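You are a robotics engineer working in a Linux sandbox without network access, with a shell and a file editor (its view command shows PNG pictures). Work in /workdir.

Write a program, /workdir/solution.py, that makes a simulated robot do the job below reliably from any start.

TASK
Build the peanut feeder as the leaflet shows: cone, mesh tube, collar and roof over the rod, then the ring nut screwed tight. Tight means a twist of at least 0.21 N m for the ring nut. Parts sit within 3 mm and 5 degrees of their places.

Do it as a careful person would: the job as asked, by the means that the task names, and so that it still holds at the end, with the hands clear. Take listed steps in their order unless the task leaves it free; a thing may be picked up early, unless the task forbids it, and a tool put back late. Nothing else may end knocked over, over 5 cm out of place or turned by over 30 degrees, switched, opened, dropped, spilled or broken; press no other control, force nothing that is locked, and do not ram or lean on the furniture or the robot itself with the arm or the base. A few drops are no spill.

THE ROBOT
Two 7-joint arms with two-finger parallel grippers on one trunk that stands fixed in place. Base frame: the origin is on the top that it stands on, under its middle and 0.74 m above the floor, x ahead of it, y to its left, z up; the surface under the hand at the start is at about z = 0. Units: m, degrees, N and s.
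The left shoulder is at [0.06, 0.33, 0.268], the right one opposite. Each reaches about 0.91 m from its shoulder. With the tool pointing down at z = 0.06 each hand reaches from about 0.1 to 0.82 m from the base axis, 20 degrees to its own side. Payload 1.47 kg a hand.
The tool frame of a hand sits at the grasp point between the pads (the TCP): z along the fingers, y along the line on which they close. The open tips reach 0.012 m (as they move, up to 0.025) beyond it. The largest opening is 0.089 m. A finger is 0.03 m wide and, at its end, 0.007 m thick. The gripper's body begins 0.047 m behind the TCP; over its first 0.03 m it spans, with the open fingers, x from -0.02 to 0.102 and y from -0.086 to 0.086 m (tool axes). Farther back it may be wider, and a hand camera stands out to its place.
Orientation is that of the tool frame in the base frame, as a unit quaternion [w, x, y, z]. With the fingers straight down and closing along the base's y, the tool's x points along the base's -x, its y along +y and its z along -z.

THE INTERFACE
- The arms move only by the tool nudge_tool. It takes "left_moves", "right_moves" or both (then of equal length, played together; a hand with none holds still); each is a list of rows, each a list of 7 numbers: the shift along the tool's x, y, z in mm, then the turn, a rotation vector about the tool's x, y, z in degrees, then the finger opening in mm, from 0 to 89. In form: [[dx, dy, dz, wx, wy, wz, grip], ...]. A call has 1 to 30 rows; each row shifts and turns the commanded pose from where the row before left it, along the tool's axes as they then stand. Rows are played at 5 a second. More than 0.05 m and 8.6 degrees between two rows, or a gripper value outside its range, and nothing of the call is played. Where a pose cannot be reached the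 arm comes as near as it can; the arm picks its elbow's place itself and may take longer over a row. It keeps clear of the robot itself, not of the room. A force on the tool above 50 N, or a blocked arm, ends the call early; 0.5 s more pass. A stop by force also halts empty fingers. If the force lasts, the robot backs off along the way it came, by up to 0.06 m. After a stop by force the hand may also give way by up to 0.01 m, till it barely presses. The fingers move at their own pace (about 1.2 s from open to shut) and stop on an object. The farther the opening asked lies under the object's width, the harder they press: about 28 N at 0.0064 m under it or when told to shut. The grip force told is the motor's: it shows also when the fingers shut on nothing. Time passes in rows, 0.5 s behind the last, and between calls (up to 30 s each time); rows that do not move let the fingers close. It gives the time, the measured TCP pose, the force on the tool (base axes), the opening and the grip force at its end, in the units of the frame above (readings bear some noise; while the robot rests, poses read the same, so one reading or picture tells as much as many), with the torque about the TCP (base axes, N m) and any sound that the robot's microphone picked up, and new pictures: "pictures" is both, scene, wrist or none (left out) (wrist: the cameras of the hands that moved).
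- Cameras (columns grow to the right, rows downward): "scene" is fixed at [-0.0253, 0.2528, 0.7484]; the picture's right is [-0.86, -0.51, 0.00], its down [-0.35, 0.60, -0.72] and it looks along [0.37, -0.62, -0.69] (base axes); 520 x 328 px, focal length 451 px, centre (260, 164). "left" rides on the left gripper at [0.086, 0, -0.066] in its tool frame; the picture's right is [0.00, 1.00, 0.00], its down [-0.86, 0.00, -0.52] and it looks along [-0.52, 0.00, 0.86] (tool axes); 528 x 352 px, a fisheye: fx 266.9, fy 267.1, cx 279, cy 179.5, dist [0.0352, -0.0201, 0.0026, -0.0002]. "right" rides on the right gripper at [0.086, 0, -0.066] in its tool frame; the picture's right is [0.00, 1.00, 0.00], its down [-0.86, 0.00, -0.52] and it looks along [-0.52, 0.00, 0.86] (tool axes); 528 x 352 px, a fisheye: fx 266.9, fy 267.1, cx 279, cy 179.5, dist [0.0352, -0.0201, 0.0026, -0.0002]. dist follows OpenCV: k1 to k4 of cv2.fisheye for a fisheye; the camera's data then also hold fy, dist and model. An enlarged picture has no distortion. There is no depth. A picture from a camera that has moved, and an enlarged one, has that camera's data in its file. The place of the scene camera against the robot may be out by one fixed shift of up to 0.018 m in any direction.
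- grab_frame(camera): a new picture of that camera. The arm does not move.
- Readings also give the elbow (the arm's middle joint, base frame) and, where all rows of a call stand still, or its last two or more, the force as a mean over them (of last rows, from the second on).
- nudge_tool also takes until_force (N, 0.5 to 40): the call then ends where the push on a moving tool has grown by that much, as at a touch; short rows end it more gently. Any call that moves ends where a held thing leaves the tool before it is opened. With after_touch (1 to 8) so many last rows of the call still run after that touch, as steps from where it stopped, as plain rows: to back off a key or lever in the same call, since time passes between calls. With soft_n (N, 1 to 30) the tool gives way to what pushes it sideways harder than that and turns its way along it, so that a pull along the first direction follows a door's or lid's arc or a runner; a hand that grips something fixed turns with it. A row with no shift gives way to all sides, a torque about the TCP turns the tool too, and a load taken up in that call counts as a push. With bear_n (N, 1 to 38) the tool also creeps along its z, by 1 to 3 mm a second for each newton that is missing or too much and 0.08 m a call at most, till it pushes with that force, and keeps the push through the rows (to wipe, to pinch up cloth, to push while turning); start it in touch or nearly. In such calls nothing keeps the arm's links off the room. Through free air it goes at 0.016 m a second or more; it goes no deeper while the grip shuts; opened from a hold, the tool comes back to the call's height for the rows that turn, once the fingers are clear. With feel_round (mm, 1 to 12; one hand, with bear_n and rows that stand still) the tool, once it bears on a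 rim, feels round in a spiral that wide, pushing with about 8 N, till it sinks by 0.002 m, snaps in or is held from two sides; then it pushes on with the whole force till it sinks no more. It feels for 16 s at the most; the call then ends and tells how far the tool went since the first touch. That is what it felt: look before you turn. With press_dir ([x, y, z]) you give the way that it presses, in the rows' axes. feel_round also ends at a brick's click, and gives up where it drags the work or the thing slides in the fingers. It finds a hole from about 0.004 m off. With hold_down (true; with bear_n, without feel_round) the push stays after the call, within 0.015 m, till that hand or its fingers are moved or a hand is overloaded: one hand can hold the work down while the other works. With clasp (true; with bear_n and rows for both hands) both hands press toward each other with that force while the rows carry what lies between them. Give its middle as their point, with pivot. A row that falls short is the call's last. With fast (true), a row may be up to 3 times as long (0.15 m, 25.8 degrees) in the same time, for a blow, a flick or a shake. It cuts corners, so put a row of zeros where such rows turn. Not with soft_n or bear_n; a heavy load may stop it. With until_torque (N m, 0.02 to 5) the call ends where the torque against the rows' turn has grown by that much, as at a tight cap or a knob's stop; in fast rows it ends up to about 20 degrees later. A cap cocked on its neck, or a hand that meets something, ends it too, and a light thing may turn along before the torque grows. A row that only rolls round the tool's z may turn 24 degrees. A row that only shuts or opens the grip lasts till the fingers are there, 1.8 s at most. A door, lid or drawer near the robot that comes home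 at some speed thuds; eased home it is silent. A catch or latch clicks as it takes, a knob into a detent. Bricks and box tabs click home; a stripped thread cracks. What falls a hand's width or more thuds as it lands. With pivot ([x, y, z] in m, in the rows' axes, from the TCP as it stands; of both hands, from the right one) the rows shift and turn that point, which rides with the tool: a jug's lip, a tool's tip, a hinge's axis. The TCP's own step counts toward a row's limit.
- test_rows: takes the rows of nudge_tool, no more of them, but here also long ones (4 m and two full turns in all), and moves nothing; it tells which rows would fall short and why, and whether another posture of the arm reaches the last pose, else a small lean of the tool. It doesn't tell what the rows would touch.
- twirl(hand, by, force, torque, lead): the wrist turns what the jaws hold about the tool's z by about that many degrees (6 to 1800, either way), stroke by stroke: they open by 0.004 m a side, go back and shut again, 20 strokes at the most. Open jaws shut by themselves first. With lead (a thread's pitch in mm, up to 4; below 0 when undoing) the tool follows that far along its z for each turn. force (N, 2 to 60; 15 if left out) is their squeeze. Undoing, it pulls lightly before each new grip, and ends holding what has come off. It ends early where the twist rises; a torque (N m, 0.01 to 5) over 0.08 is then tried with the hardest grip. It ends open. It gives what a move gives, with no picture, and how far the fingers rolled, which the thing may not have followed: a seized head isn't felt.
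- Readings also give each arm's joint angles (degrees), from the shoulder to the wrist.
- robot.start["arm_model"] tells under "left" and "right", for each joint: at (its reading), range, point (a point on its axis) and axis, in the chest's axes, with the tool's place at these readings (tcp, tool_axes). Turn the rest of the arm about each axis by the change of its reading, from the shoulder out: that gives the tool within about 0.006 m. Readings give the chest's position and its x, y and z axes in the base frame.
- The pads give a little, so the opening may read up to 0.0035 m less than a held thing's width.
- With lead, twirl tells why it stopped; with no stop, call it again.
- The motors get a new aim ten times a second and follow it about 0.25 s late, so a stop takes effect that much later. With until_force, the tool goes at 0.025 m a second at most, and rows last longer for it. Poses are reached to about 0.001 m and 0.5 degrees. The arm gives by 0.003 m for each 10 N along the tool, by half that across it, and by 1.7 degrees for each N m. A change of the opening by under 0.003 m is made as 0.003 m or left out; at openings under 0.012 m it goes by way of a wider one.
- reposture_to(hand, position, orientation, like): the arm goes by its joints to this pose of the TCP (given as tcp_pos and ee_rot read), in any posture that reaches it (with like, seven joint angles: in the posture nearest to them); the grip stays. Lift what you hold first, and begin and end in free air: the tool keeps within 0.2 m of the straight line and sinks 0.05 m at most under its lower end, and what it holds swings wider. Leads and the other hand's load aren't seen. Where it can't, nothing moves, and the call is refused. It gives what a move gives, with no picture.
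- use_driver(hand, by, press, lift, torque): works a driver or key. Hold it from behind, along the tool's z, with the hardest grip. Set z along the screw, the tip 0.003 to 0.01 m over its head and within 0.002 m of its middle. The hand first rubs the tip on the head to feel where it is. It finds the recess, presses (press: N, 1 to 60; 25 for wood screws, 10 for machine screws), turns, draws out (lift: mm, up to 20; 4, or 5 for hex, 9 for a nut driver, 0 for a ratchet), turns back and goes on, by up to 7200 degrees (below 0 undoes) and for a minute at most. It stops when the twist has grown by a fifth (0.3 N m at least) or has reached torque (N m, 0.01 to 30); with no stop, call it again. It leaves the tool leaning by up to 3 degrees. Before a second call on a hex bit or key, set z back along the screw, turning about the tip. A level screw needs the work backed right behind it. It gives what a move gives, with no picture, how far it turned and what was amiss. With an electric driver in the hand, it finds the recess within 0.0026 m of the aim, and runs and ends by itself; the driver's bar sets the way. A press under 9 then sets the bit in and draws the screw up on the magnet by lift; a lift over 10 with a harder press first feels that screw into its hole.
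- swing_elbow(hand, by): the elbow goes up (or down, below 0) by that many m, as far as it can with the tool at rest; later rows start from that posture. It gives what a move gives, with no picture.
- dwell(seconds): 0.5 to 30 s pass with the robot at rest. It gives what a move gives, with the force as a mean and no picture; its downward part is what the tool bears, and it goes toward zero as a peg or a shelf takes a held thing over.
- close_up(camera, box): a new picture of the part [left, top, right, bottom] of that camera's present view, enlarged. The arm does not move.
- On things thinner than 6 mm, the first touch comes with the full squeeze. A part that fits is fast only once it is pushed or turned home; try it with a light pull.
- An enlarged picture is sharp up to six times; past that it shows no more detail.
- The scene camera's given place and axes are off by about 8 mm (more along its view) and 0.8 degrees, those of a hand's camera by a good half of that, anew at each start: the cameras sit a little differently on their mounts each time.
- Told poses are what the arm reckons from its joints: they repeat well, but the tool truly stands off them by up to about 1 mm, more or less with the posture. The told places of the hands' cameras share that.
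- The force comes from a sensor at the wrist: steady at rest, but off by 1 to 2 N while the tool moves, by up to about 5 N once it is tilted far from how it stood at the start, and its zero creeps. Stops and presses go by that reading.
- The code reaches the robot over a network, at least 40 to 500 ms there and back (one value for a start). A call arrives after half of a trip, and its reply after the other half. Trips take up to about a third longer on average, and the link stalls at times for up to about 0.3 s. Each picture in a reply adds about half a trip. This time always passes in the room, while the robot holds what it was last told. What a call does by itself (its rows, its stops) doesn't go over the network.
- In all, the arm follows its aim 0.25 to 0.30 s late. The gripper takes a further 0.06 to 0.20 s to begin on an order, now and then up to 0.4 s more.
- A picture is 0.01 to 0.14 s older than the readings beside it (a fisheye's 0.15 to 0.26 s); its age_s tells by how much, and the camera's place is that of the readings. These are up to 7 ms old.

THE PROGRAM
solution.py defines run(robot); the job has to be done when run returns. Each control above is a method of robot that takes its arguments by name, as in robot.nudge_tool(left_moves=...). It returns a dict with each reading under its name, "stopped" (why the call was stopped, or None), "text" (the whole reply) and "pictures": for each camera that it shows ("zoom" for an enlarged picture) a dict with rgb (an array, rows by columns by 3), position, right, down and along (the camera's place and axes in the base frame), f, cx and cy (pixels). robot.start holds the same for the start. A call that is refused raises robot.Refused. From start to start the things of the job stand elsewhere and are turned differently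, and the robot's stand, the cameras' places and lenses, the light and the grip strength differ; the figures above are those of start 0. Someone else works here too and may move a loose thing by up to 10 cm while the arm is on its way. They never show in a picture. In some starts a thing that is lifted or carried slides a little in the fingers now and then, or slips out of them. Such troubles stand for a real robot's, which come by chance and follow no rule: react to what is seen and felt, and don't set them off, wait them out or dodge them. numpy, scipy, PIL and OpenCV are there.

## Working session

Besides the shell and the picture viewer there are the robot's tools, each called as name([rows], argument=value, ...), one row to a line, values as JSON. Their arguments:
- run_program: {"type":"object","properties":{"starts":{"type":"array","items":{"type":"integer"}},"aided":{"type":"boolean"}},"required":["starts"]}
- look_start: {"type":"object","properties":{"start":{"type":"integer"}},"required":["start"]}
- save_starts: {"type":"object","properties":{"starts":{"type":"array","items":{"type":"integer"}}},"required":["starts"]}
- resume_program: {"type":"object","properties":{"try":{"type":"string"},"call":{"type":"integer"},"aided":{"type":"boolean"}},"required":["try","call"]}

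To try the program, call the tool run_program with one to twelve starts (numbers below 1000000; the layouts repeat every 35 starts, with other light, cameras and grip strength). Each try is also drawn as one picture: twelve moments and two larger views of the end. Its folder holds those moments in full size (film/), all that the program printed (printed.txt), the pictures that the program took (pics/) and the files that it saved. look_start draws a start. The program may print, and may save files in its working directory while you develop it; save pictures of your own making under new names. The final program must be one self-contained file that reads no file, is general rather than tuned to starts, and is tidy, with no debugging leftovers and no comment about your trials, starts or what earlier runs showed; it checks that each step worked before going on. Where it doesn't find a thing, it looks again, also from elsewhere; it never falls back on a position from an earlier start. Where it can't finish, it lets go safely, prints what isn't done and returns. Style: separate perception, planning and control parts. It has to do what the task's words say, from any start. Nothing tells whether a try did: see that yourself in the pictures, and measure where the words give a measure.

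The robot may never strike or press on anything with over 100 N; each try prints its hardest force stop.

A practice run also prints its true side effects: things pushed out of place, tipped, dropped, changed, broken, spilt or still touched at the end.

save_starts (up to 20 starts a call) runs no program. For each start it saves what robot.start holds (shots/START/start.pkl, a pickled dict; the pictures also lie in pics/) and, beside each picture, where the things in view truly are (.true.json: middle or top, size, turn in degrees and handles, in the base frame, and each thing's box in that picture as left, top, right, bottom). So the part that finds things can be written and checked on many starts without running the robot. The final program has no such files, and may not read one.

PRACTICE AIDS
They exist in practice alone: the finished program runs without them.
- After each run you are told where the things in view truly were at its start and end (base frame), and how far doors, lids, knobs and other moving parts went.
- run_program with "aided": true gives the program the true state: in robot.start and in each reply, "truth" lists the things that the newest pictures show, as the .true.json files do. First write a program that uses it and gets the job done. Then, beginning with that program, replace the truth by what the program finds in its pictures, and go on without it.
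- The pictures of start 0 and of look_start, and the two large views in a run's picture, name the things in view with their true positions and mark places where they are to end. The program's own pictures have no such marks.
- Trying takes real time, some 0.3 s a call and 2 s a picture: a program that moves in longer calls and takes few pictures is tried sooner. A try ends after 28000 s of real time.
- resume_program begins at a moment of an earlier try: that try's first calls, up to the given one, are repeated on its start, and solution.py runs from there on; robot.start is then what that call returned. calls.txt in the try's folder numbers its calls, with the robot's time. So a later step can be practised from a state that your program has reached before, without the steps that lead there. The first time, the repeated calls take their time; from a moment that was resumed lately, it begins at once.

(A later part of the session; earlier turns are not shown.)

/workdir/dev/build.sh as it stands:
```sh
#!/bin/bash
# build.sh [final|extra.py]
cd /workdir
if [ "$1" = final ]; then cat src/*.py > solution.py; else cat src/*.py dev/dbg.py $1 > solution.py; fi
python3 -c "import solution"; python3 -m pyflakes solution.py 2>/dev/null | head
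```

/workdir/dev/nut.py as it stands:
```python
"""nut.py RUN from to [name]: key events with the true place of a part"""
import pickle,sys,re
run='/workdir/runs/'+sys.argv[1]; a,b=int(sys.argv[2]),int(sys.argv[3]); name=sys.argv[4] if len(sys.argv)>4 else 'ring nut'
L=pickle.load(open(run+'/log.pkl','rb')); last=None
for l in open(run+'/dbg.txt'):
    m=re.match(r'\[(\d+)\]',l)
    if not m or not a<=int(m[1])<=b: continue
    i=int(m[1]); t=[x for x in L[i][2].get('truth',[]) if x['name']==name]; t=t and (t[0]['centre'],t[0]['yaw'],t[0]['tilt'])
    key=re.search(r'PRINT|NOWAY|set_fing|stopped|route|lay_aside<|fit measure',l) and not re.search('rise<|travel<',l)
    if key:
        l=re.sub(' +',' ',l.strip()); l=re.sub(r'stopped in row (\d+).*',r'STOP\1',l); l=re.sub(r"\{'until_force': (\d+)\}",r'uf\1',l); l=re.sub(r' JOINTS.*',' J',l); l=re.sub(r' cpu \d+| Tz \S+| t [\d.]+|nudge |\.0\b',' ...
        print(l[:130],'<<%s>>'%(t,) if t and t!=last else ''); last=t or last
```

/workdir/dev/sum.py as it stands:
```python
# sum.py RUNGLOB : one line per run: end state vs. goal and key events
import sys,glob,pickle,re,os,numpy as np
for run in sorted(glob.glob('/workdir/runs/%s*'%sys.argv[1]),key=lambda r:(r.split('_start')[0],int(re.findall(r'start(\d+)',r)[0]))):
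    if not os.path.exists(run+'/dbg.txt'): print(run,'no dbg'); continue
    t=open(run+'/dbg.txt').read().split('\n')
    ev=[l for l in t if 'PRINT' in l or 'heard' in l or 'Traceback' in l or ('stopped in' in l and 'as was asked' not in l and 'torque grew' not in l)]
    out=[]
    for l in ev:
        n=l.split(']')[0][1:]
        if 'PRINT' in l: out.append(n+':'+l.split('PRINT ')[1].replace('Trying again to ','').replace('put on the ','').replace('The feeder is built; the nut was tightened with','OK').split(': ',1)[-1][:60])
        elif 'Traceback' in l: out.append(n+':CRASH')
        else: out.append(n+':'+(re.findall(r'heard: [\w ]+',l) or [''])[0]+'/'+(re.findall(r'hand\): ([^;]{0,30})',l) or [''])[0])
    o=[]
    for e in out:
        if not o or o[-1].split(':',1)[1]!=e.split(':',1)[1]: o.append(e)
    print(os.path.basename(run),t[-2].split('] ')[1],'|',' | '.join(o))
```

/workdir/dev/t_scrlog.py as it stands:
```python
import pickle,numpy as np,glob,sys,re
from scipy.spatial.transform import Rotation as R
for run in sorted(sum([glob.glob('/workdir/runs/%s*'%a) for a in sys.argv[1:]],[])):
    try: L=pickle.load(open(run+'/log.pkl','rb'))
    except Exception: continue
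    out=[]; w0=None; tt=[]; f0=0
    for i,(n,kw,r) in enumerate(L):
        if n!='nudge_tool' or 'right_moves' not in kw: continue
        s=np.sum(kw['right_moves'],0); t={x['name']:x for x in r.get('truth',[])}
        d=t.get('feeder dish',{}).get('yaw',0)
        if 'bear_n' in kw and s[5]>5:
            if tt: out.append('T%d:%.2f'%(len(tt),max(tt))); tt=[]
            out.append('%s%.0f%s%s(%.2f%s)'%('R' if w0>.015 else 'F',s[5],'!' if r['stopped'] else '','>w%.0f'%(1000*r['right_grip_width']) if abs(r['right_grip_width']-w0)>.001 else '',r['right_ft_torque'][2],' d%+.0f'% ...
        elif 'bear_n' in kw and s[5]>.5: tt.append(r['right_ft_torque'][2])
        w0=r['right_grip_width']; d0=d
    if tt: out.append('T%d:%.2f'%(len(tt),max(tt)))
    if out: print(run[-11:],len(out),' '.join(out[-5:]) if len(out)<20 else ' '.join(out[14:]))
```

```bash
cd /workdir; python3 dev/nut.py 036_start21 0 70 "mesh tube" | cut -c1-190; grep "sweep" runs/036_start21/dbg.txt | cut -c1-170
```

```text
[0] route to [322,-245,398,18,12,0] cost 1.6 min 1.6 total 1.7 <<([0.14, -0.411, 0.027], -24.0, 90)>>
[6] route to [440,-254,310,11,0,0] cost 0 min 0 total 0 
[10] NOWAY from [ 0.44 -0.254 0.31 11.25 0.445 0.159] [ -7. -18. 16. 121. 5. 77. -4.] min cost 347 [ 0.206 -0.264 0.191 65.371 35. 
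[10] route to [193,-416,306,-5,12,0] cost 2.1 min 2.1 total 2.4 
[13] route to [218,-410,197,-0,40,0] cost 4.4 min 4.4 total 6.1 
[20] route to [195,-415,306,-5,12,0] cost 2.1 min 2.1 total 2.4 <<([0.203, -0.413, 0.027], -20.0, 90)>>
[23] NOWAY from [ 0.195 -0.415 0.306 -4.94 12.064 -0.176] [-23. -55. -1. 144. -5. 102. -19.] min cost 345.2 [ 0.245 -0.298 0.19 70 
[23] route to [195,-408,310,-30,0,0] cost 0.6 min 0.6 total 0.6 
[26] route to [284,-406,197,-0,40,0] cost 2.8 min 2.8 total 4.1 
[33] route to [197,-401,310,-27,0,0] cost 0.6 min 0.6 total 1.4 <<([0.267, -0.42, 0.027], -24.0, 90)>>
[36] route to [318,-308,190,65,25,0] cost 2.8 min 2.8 total 4.1 
[45] set_fingers<pick<fetch 1 p [289,-373.9,35.7] F [-1.3,-0.3,0] w 55.2 <<([0.268, -0.421, 0.028], -25.0, 90)>>
[46] route to [270,-188,247,66,25,0] cost 1.7 min 1.7 total 1.7 <<([0.266, -0.42, 0.215], -25.0, 90)>>
[49] route to [237,-266,293,-120,-65,0] cost 0 min 0 total 0.5 <<([0.249, -0.235, 0.237], -26.0, 90)>>
[51] route to [229,-266,293,-60,-65,0] cost 0.4 min 0.4 total 3.6 <<([0.233, -0.273, 0.241], -154.0, 179)>>
[55] fit measure_over_rod mesh tube [234,-272.9,189.6] match 0.68 err [0.1,-0.1,1.6] tilt 0.9/179 <<([0.233, -0.273, 0.243], -94.0, 179)>>
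[55] fit measure_over_rod dish [233.2,-272.7,-0] match 0.76 err [0.2,0.3,-0] tilt 0/0 
[60] lower<lower_to_seat<thread 18 uf7 p [229.5,-265.8,110.5] F [-3.8,-0.5,3.8] w 55.2 STOP15 <<([0.234, -0.273, 0.059], -94.0, 180)>>
[61] set_fingers<release<thread 1 p [229.5,-265.8,110.4] F [-3.9,-0.6,3.3] w 71.1 
[62] route to [255,-236,260,-120,-5,0] cost 1.2 min 1.2 total 1.3 
[64] fit measure_on_feeder dish [232.9,-273.4,0.1] match 0.83 err [-0.1,-0.5,0.1] tilt 0.1/0 
[64] fit measure_on_feeder mesh tube [233.6,-273.3,5.7] match 0.57 err [-0.5,-0.9,1.7] tilt 0.6/180 
[14]    nudge travel<sweep<fetch 8  t 585.1 p [218.4, -410.0, 196.6] F [0.8, -1.9, -0.6] Tz -0.18 w 0.0  
[16]    nudge go<sweep<fetch 30 {'until_force': 8} t 592.4 p [120.2, -409.9, 85.9] F [0.5, -1.9, -0.4] Tz -0.18 w 0.0  
[17]    nudge go<sweep<fetch 2 {'until_force': 8} t 593.7 p [115.5, -410.0, 77.9] F [0.7, -1.9, -0.1] Tz -0.19 w 0.0  
[18]    nudge sweep<fetch<put_on 3 {'until_force': 5} t 595.1 p [114.7, -410.4, 73.4] F [1.4, -1.7, -0.3] Tz -0.16 w 0.0  
[19]    nudge sweep<fetch<put_on 14 {'until_force': 10} t 598.8 p [184.6, -410.0, 73.8] F [0.5, -1.6, -0.3] Tz -0.17 w 0.0  
[27]    nudge travel<sweep<fetch 12  t 628.2 p [285.0, -406.0, 197.0] F [0.9, -1.9, -0.3] Tz -0.18 w 0.0  
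[29]    nudge go<sweep<fetch 30 {'until_force': 8} t 635.6 p [186.4, -406.0, 83.8] F [0.9, -1.6, -0.2] Tz -0.16 w 0.0  
[30]    nudge go<sweep<fetch 2 {'until_force': 8} t 636.9 p [179.4, -406.0, 77.2] F [0.9, -1.8, -0.5] Tz -0.17 w 0.0  
[31]    nudge sweep<fetch<put_on 3 {'until_force': 5} t 638.4 p [179.8, -406.0, 72.7] F [1.0, -1.9, -0.4] Tz -0.19 w 0.0  
[32]    nudge sweep<fetch<put_on 15 {'until_force': 10} t 642.2 p [250.6, -404.6, 72.0] F [0.8, -2.0, -0.2] Tz -0.19 w 0.0  
```

```bash
cd /workdir && bash dev/build.sh
```

```text
(no output)
```

run_program(starts=[22,21,13,15,16,18], aided=true)

```text
start 22: the program ran to its end; ended at 666 s after 293 calls; force stops 0; side effects: none; picture: runs/037_start22/film.png
truly, at the start (base frame, m): feeder dish middle [0.188, -0.229, 0.079], turned 88.0 degrees; feeder cone middle [0.146, 0.026, 0.017], turned 166.0 degrees; mesh tube middle [0.23, -0.018, 0.055], turned 65.0 degrees; tube collar middle [0.42, -0.115, 0.012], turned 1.0 degrees; feeder roof middle [0.386, -0.282, 0.018], turned 1.0 degrees; ring nut middle [0.165, -0.382, 0.007], turned -149.0 degrees; peanut feeder leaflet middle [0.599, -0.05, 0.133], turned -90.0 degrees
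truly, at the end (base frame, m): feeder dish middle [0.277, -0.36, 0.079], turned 88.0 degrees; feeder cone middle [0.278, -0.361, 0.021], turned -56.0 degrees; mesh tube middle [0.278, -0.36, 0.059], turned -27.0 degrees; tube collar middle [0.278, -0.36, 0.118], turned -53.0 degrees; feeder roof middle [0.278, -0.36, 0.132], turned -36.0 degrees; ring nut middle [0.165, -0.382, 0.007], turned -149.0 degrees; bending jig leaflet middle [0.589, 0.5, 0.133], turned -90.0 degrees; bending pin middle [0.265, 0.608, 0.028], turned -90.0 degrees
Trying again to put on the cone: the cone slipped out of the fingers.
Trying again to put on the roof: the roof slipped out of the fingers.
Trying again to put on the ring nut: no room for the arm.
Trying again to put on the ring nut: no room for the arm.
Trying again to put on the ring nut: no room for the arm.
Trying again to put on the ring nut: no room for the arm.
Trying again to put on the ring nut: no room for the arm.
Trying again to put on the ring nut: no room for the arm.
Trying again to put on the ring nut: no room for the arm.
Trying again to put on the ring nut: no room for the arm.
Trying again to put on the ring nut: no room for the arm.
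Trying again to put on the ring nut: no room for the arm.
Trying again to put on the ring nut: no room for the arm.
Trying again to put on the ring nut: no room for the arm.
Trying again to put on the ring nut: no room for the arm.
Trying again to put on the ring nut: no room for the arm.
Trying again to put on the ring nut: no room for the arm.
Trying again to put on the ring nut: no room for the arm.
Trying again to put on the ring nut: no room for the arm.
Trying again to put on the ring nut: no room for the arm.
Trying again to put on the ring nut: no room for the arm.
Trying again to put on the ring nut: no room for the arm.
Stopped: could not put on the ring nut. Not done: put on the ring nut, tighten the nut.

start 21: the program ran to its end; ended at 778 s after 380 calls; force stops 0; side effects: none; picture: runs/037_start21/film.png
truly, at the start (base frame, m): feeder dish middle [0.233, -0.273, 0.079], turned -100.0 degrees; feeder cone middle [0.294, -0.085, 0.017], turned 112.0 degrees; mesh tube middle [0.395, -0.129, 0.055], turned -94.0 degrees; tube collar middle [0.171, -0.09, 0.012], turned 135.0 degrees; feeder roof middle [0.447, -0.394, 0.018], turned -66.0 degrees; ring nut middle [0.45, -0.252, 0.007], turned 31.0 degrees; peanut feeder leaflet middle [0.64, -0.133, 0.133], turned -90.0 degrees
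truly, at the end (base frame, m): feeder dish middle [0.234, -0.273, 0.079], turned -122.0 degrees; feeder cone middle [0.234, -0.273, 0.021], turned -45.0 degrees; mesh tube middle [0.235, -0.272, 0.059], turned -121.0 degrees; tube collar middle [0.235, -0.273, 0.118], turned 112.0 degrees; feeder roof middle [0.234, -0.273, 0.132], turned 123.0 degrees; ring nut middle [0.234, -0.273, 0.17], turned -100.0 degrees; bending pin middle [0.315, 0.558, 0.028], turned -90.0 degrees; bending jig leaflet middle [0.639, 0.45, 0.133], turned -90.0 degrees; brass roller middle [0.385, 0.586, 0.028], turned -90.0 degrees; brass roller middle [0.45, 0.586, 0.028], turned -90.0 degrees
Trying again to put on the cone: the cone slipped out of the fingers.
Trying again to put on the mesh tube: the mesh tube slipped out of the fingers.
Trying again to put on the roof: the roof slipped out of the fingers.
Trying again to put on the ring nut: the ring nut slipped out of the fingers.
The feeder is built; the nut was tightened with 0.45 N m.

start 13: the program ran to its end; ended at 626 s after 330 calls; force stops 0; side effects: none; picture: runs/037_start13/film.png
truly, at the start (base frame, m): feeder dish middle [0.358, -0.472, 0.079], turned -127.0 degrees; feeder cone middle [0.245, -0.217, 0.017], turned 57.0 degrees; mesh tube middle [0.374, -0.264, 0.055], turned -47.0 degrees; tube collar middle [0.193, -0.299, 0.012], turned 170.0 degrees; feeder roof middle [0.155, -0.506, 0.018], turned 83.0 degrees; ring nut middle [0.23, -0.615, 0.007], turned 110.0 degrees; peanut feeder leaflet middle [0.584, -0.31, 0.133], turned -86.0 degrees; bending jig leaflet middle [0.589, 0.3, 0.133], turned -90.0 degrees
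truly, at the end (base frame, m): feeder dish middle [0.361, -0.472, 0.079], turned 85.0 degrees; feeder cone middle [0.361, -0.472, 0.021], turned 80.0 degrees; mesh tube middle [0.361, -0.472, 0.059], turned 104.0 degrees; tube collar middle [0.36, -0.472, 0.118], turned -132.0 degrees; feeder roof middle [0.361, -0.471, 0.132], turned 137.0 degrees; ring nut middle [0.361, -0.472, 0.17], turned -49.0 degrees; bending pin middle [0.265, 0.408, 0.028], turned -90.0 degrees; brass roller middle [0.335, 0.436, 0.028], turned -90.0 degrees; brass roller middle [0.4, 0.436, 0.028], turned -90.0 degrees; bending jig leaflet middle [0.589, 0.3, 0.133], turned -90.0 degrees; bending pin middle [0.265, 0.458, 0.028], turned -90.0 degrees; wire guide middle [0.31, 0.555, 0.025], turned -90.0 degrees; bow former middle [0.385, 0.56, 0.028], turned -90.0 degrees; peanut feeder leaflet middle [0.584, -0.31, 0.133], turned -86.0 degrees; stop block middle [0.25, 0.555, 0.025], turned -90.0 degrees
Trying again to put on the roof: the roof slipped out of the fingers.
The feeder is built; the nut was tightened with 0.32 N m.

start 15: the program ran to its end; ended at 473 s after 310 calls; force stops 0; side effects: none; picture: runs/037_start15/film.png
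truly, at the start (base frame, m): feeder dish middle [0.247, -0.356, 0.079], turned -173.0 degrees; feeder cone middle [0.426, -0.446, 0.017], turned -3.0 degrees; mesh tube middle [0.308, -0.198, 0.055], turned 162.0 degrees; tube collar middle [0.391, -0.704, 0.012], turned 117.0 degrees; feeder roof middle [0.287, -0.564, 0.018], turned -34.0 degrees; ring nut middle [0.169, -0.531, 0.007], turned 65.0 degrees; bending jig leaflet middle [0.589, 0.2, 0.133], turned -90.0 degrees; peanut feeder leaflet middle [0.589, -0.4, 0.133], turned -90.0 degrees
truly, at the end (base frame, m): feeder dish middle [0.244, -0.356, 0.079], turned 58.0 degrees; feeder cone middle [0.244, -0.356, 0.021], turned -54.0 degrees; mesh tube middle [0.244, -0.356, 0.059], turned 108.0 degrees; tube collar middle [0.244, -0.356, 0.118], turned -72.0 degrees; feeder roof middle [0.244, -0.356, 0.132], turned 167.0 degrees; ring nut middle [0.244, -0.356, 0.17], turned 51.0 degrees; brass roller middle [0.335, 0.336, 0.028], turned -90.0 degrees; brass roller middle [0.4, 0.336, 0.028], turned -90.0 degrees; bending pin middle [0.265, 0.308, 0.028], turned -90.0 degrees; bending pin middle [0.265, 0.358, 0.028], turned -90.0 degrees; wire guide middle [0.31, 0.455, 0.025], turned -90.0 degrees; bow former middle [0.385, 0.46, 0.028], turned -90.0 degrees; bending jig leaflet middle [0.589, 0.2, 0.133], turned -90.0 degrees; peanut feeder leaflet middle [0.589, -0.4, 0.133], turned -90.0 degrees
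The feeder is built; the nut was tightened with 0.36 N m.

start 16: the program ran to its end; ended at 676 s after 336 calls; force stops 0; side effects: none; picture: runs/037_start16/film.png
truly, at the start (base frame, m): feeder dish middle [0.361, -0.35, 0.079], turned -177.0 degrees; feeder cone middle [0.208, -0.279, 0.017], turned 64.0 degrees; mesh tube middle [0.427, -0.115, 0.055], turned 1.0 degrees; tube collar middle [0.183, -0.39, 0.012], turned -168.0 degrees; feeder roof middle [0.508, -0.508, 0.018], turned -176.0 degrees; ring nut middle [0.282, -0.537, 0.007], turned 116.0 degrees; peanut feeder leaflet middle [0.606, -0.193, 0.133], turned -94.0 degrees
truly, at the end (base frame, m): feeder dish middle [0.361, -0.353, 0.079], turned 110.0 degrees; feeder cone middle [0.361, -0.353, 0.021], turned -144.0 degrees; mesh tube middle [0.36, -0.353, 0.059], turned 171.0 degrees; tube collar middle [0.361, -0.353, 0.118], turned 15.0 degrees; feeder roof middle [0.361, -0.353, 0.132], turned 1.0 degrees; ring nut middle [0.361, -0.353, 0.17], turned -112.0 degrees; bending pin middle [0.315, 0.458, 0.028], turned -90.0 degrees; brass roller middle [0.385, 0.486, 0.028], turned -90.0 degrees; bending pin middle [0.315, 0.508, 0.028], turned -90.0 degrees; brass roller middle [0.45, 0.486, 0.028], turned -90.0 degrees; bending jig leaflet middle [0.639, 0.35, 0.133], turned -90.0 degrees; peanut feeder leaflet middle [0.606, -0.193, 0.133], turned -94.0 degrees; bow former middle [0.435, 0.61, 0.028], turned -90.0 degrees
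Trying again to put on the mesh tube: the mesh tube is not where it was.
Trying again to put on the roof: the roof slipped out of the fingers.
The feeder is built; the nut was tightened with 0.38 N m.

start 18: the program ran to its end; ended at 513 s after 324 calls; force stops 0; side effects: none; picture: runs/037_start18/film.png
truly, at the start (base frame, m): feeder dish middle [0.396, -0.231, 0.079], turned -78.0 degrees; feeder cone middle [0.212, -0.39, 0.017], turned 118.0 degrees; mesh tube middle [0.181, -0.093, 0.055], turned -8.0 degrees; tube collar middle [0.249, -0.534, 0.012], turned 118.0 degrees; feeder roof middle [0.435, -0.534, 0.018], turned 87.0 degrees; ring nut middle [0.383, -0.37, 0.007], turned 40.0 degrees; peanut feeder leaflet middle [0.618, -0.366, 0.133], turned -88.0 degrees
truly, at the end (base frame, m): feeder dish middle [0.398, -0.231, 0.079], turned -126.0 degrees; feeder cone middle [0.398, -0.231, 0.021], turned -6.0 degrees; mesh tube middle [0.398, -0.232, 0.059], turned -146.0 degrees; tube collar middle [0.398, -0.232, 0.118], turned -81.0 degrees; feeder roof middle [0.398, -0.232, 0.132], turned 173.0 degrees; ring nut middle [0.398, -0.231, 0.17], turned -72.0 degrees; bending pin middle [0.315, 0.408, 0.028], turned -90.0 degrees; brass roller middle [0.385, 0.436, 0.028], turned -90.0 degrees; bending pin middle [0.315, 0.458, 0.028], turned -90.0 degrees; brass roller middle [0.45, 0.436, 0.028], turned -90.0 degrees; peanut feeder leaflet middle [0.618, -0.366, 0.133], turned -88.0 degrees; bending jig leaflet middle [0.639, 0.3, 0.133], turned -90.0 degrees; wire guide middle [0.36, 0.555, 0.025], turned -90.0 degrees; stop block middle [0.3, 0.555, 0.025], turned -90.0 degrees; bow former middle [0.435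, 0.56, 0.028], turned -90.0 degrees
The feeder is built; the nut was tightened with 0.39 N m.
```

```bash
cd /workdir; python3 dev/sum.py 037 | cut -c1-600; python3 dev/t_scrlog.py 037 | cut -c1-200
```

```text
037_start13 cpu 60 | 115:/the held thing left the tool | 116:the roof slipped out of the fingers. | 329:OK 0.32 N m.
037_start15 cpu 49 | 309:OK 0.36 N m.
037_start16 cpu 65 | 54:the mesh tube is not where it was. | 127:/the held thing left the tool | 128:the roof slipped out of the fingers. | 335:OK 0.38 N m.
037_start18 cpu 56 | 323:OK 0.39 N m.
037_start21 cpu 106 | 35:heard: thud/the held thing left the tool | 36:the cone slipped out of the fingers. | 96:heard: thud/the held thing left the tool | 97:the mesh tube slipped out of the fingers. | 164:heard: thud/ | 165:/the held thing left the tool | 166:the roof slipped out of the fingers. | 207:heard: thud/the held thing left the tool | 208:the ring nut slipped out of the fingers. | 379:OK 0.45 N m.
037_start22 cpu 227 | 72:heard: thud/the held thing left the tool | 73:the cone slipped out of the fingers. | 194:/the held thing left the tool | 195:the roof slipped out of the fingers. | 235:no room for the arm. | 292:could not ring nut. Not done: ring nut, tighten the nut.
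037_start13 19 F90(0.02 d-7) R90(0.02) F90(0.04 d-4) R90!(-0.07) T12:0.34
037_start15 18 F89(0.04 d-5) R90(0.04 d-6) F90(0.04) R90!(-0.05 d-8) T14:0.40
037_start16 18 F90(0.05) R90(0.04 d-3) F89(0.06 d-4) R90!(-0.03) T13:0.41
037_start18 19 R90(0.04 d-3) F90(0.04) R90(0.03 d-8) F90!(-0.04) T15:0.46
037_start21 18 R90(0.04 d-3) F90(0.04) R90(0.06) F90!(-0.04) T12:0.48
```

```bash
cd /workdir && ls && wc -l src/* && ls runs | tail -20 && cat src/90_job.py
```

```text
dev
pics
runs
shots
solution.py
src
start0
   100 src/00_head.py
   111 src/10_shapes.py
    64 src/15_parts.py
    44 src/17_gripper.py
   108 src/20_camera.py
   197 src/30_fit.py
    78 src/35_table.py
   100 src/40_search.py
   164 src/50_arm.py
   313 src/55_room.py
   256 src/60_grips.py
   114 src/70_hand.py
    40 src/75_eyes.py
   124 src/77_scout.py
   285 src/80_moves.py
   184 src/90_job.py
  2282 total
033_start29
034_start12
034_start2
034_start22
034_start29
034_start3
034_start8
035_start11
035_start12
035_start21
035_start22
035_start3
035_start5
036_start21
037_start13
037_start15
037_start16
037_start18
037_start21
037_start22


# ----------------------------------------------------------------------------------------------
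# The job
# ----------------------------------------------------------------------------------------------

class Job:
    ATTEMPTS = 20

    def __init__(self, robot):
        self.robot = robot
        self.hand = Hand(robot, "right", ArmModel(robot.start, "right"))
        self.eyes = Eyes(robot, self.hand)
        self.room = Room(right_edge([self.eyes.first]), 0.6, [Leaflet(Frame(np.array([0.41, 0, 0])), 2.0)])
        self.scout = Scout(self.eyes, self.room)
        self.mover = Mover(self.hand, Planner(self.hand.arm, self.room), self.scout)
        self.failures = 0

    def azimuth(self, point):
        return bearing(point - self.hand.arm.foot)

    def park_left_arm(self):
        left = Hand(self.robot, "left", ArmModel(self.robot.start, "left"))
        left.follow(left.steps([raised(left.pose, max(LEFT_PARKED[2] - 0.03 - left.pose[2], 0)), LEFT_PARKED]))

    def survey(self):
        """Look over the table for its bounds, the leaflets and the parts, and correct the camera's mount."""
        self.hand.asked_opening = IDLE_OPENING
        wall, pictures = self.room.right_wall, []
        for x, y, yaw in ((0.26, wall + 0.13, -90), (0.4, wall / 2 + 0.03, 0), (0.28, 0.0, 90)):
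            self.mover.view(np.array([x, y, 0]), yaw, -31, 0.47, above_axis=5)
            pictures.append(self.scout.look())
        self.map_room(pictures)
        self.persist(self.calibrate, "measure the dish")
        for picture in pictures:
            picture.camera = picture.told @ self.eyes.mount
        self.map_room(pictures)

    def map_room(self, pictures):
        room = self.room
        room.bare = bare_table(pictures)
        room.right_wall, room.front_wall = right_edge(pictures) or room.right_wall, front_edge(room.bare)
        room.leaflets = find_leaflets(pictures, room.front_wall)

    def calibrate(self):
        self.find(DISH)
        close_ups, places = [], []
        for side, lean in ((90, -30), (0, 0), (-90, 25)):
            self.mover.view_feeder(self.azimuth(self.room.places[DISH].p) + side, lean)
            places.append(self.scout.check(DISH, 0.014).p)
            close_ups.append(self.scout.close_ups[DISH])
        if not self.scout.calibrate(close_ups, places):
            raise Trouble("the views of the dish do not agree")

    def find(self, shape):
        """Look for a thing where it last was and then all over the table, unless its place is known."""
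        points = [np.array([x, y, 0]) for x in (0.18, 0.42) for y in np.linspace(self.room.right_wall + 0.12, 0.08, 4)]
        if shape in self.room.last_seen:
            last = self.room.last_seen[shape]
            points = [last] + sorted(points, key=lambda point: np.linalg.norm(point - last))
        for side in (0, 80, -80):
            for point in points:
                if shape in self.room.places:
                    return
                try:
                    self.mover.view(point, self.azimuth(point) + side, 0, 0.38)
                    self.scout.look()
                except NoWay:
                    continue
            self.room.suspect(shape)
        if shape not in self.room.places:
            raise GiveUp(f"the {shape.name} is nowhere to be seen")

    def persist(self, step, purpose):
        """Repeat a step till it reports no trouble."""
        for self.failures in range(self.ATTEMPTS):
            try:
                return step()
            except Trouble as trouble:
                print(f"Trying again to {purpose}: {trouble}.")
        raise GiveUp(f"could not {purpose}")

    def free_dish(self):
        """Draw the dish by its rod out of a place that is too cramped for turning the nut."""
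        if strokes(self.mover.planner)[1].min() > 0.8 * TIGHT:
            self.mover.pick(DISH)
            self.mover.lay_aside()
            self.find(DISH)

    def fetch(self, part):
        """Get a part into the hand, in a grip with which it can go over the rod."""
        for _ in range(5):
            self.find(part)
            try:
                self.mover.pick(part)
            except NoWay:
                self.find(part)
                self.mover.sweep(part)
                continue
            if self.mover.reaches_rod():
                return
            self.mover.lay_aside()
        raise Trouble(f"no grip on the {part.name} reaches the rod")

    def inspect(self, part, height):
        """Look at a part on the feeder, from more than one side if need be; returns its place if it sits right."""
        self.find(DISH)
        for side in (0, 70, -140):
            self.mover.view_feeder(self.hand.pose[3] + side, 10 if part is NUT else -5)
            place = self.scout.measure_on_feeder(part, height)
            if place:
                x, y, z = self.room.places[DISH].inner(place.outer(part.middle)) - part.middle
                if np.hypot(x, y) < 0.005 and -0.006 < z - height < 0.004 and place.tilt < 5:
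                    return place
        self.room.stack.pop()
        if not place:
            raise Lost(f"the {part.name} does not show on the feeder")
        self.room.places[part] = place
        raise Trouble(f"the {part.name} sits askew")

    def add(self, part):
        """Put a part on the feeder and see that it sits right."""
        if self.room.stack[-1][0] is not part:
            self.put_on(part)
        self.inspect(part, part.seat)

    def put_on(self, part):
        """Bring a part over the rod; one that slipped from the fingers there may well be on it."""
        self.find(DISH)
        if self.hand.held and (self.failures % 2 == 0 or not self.mover.reaches_rod()):
            self.mover.lay_aside()
        if not self.hand.held and part is not NUT and self.failures < 3:
            self.free_dish()
        try:
            if not self.hand.held:
                self.fetch(part)
            self.mover.thread()
        except Trouble:
            if self.hand.held or part in self.room.places or not self.mover.at_rod(self.room.last_seen[part]):
                raise
        self.room.stack.append((part, part.seat))

    def screw_on(self):
        """Screw the nut down and tighten it, and see that it has gone all the way; returns the twist reached."""
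        if self.room.stack[-1][0] is not NUT:
            self.put_on(NUT)
        halfway = NUT.seat - THREAD_LENGTH / 2
        self.mover.run_down(self.inspect(NUT, halfway))
        twist = self.mover.tighten(self.inspect(NUT, halfway))
        if self.inspect(NUT, halfway).p[2] - self.room.places[DISH].p[2] > halfway:
            raise Trouble("the nut has jammed above the roof")
        return twist

    def work(self, to_do):
        self.park_left_arm()
        self.survey()
        for part in PARTS:
            self.find(part)
        for part in PARTS:
            self.persist(lambda: self.add(part), to_do[0])
            to_do.pop(0)
        twist = self.persist(self.screw_on, to_do[0])
        to_do.pop(0)
        print(f"The feeder is built; the nut was tightened with {twist:.2f} N m.")

    def leave(self):
        """Put down whatever is held and take the hand clear."""
        try:
            if self.hand.held:
                self.mover.lay_aside()
            self.mover.rise()
            self.hand.line(raised(self.hand.pose, 0.05))
        except (Trouble, self.robot.Refused) as trouble:
            print(f"The hand could not leave as planned: {trouble}.")


def run(robot):
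    job = Job(robot)
    to_do = [f"put on the {part.name}" for part in PARTS] + ["tighten the nut"]
    try:
        job.work(to_do)
    except Exception as reason:
        print(f"Stopped: {reason}. Not done: {', '.join(to_do)}.")
    job.leave()
```

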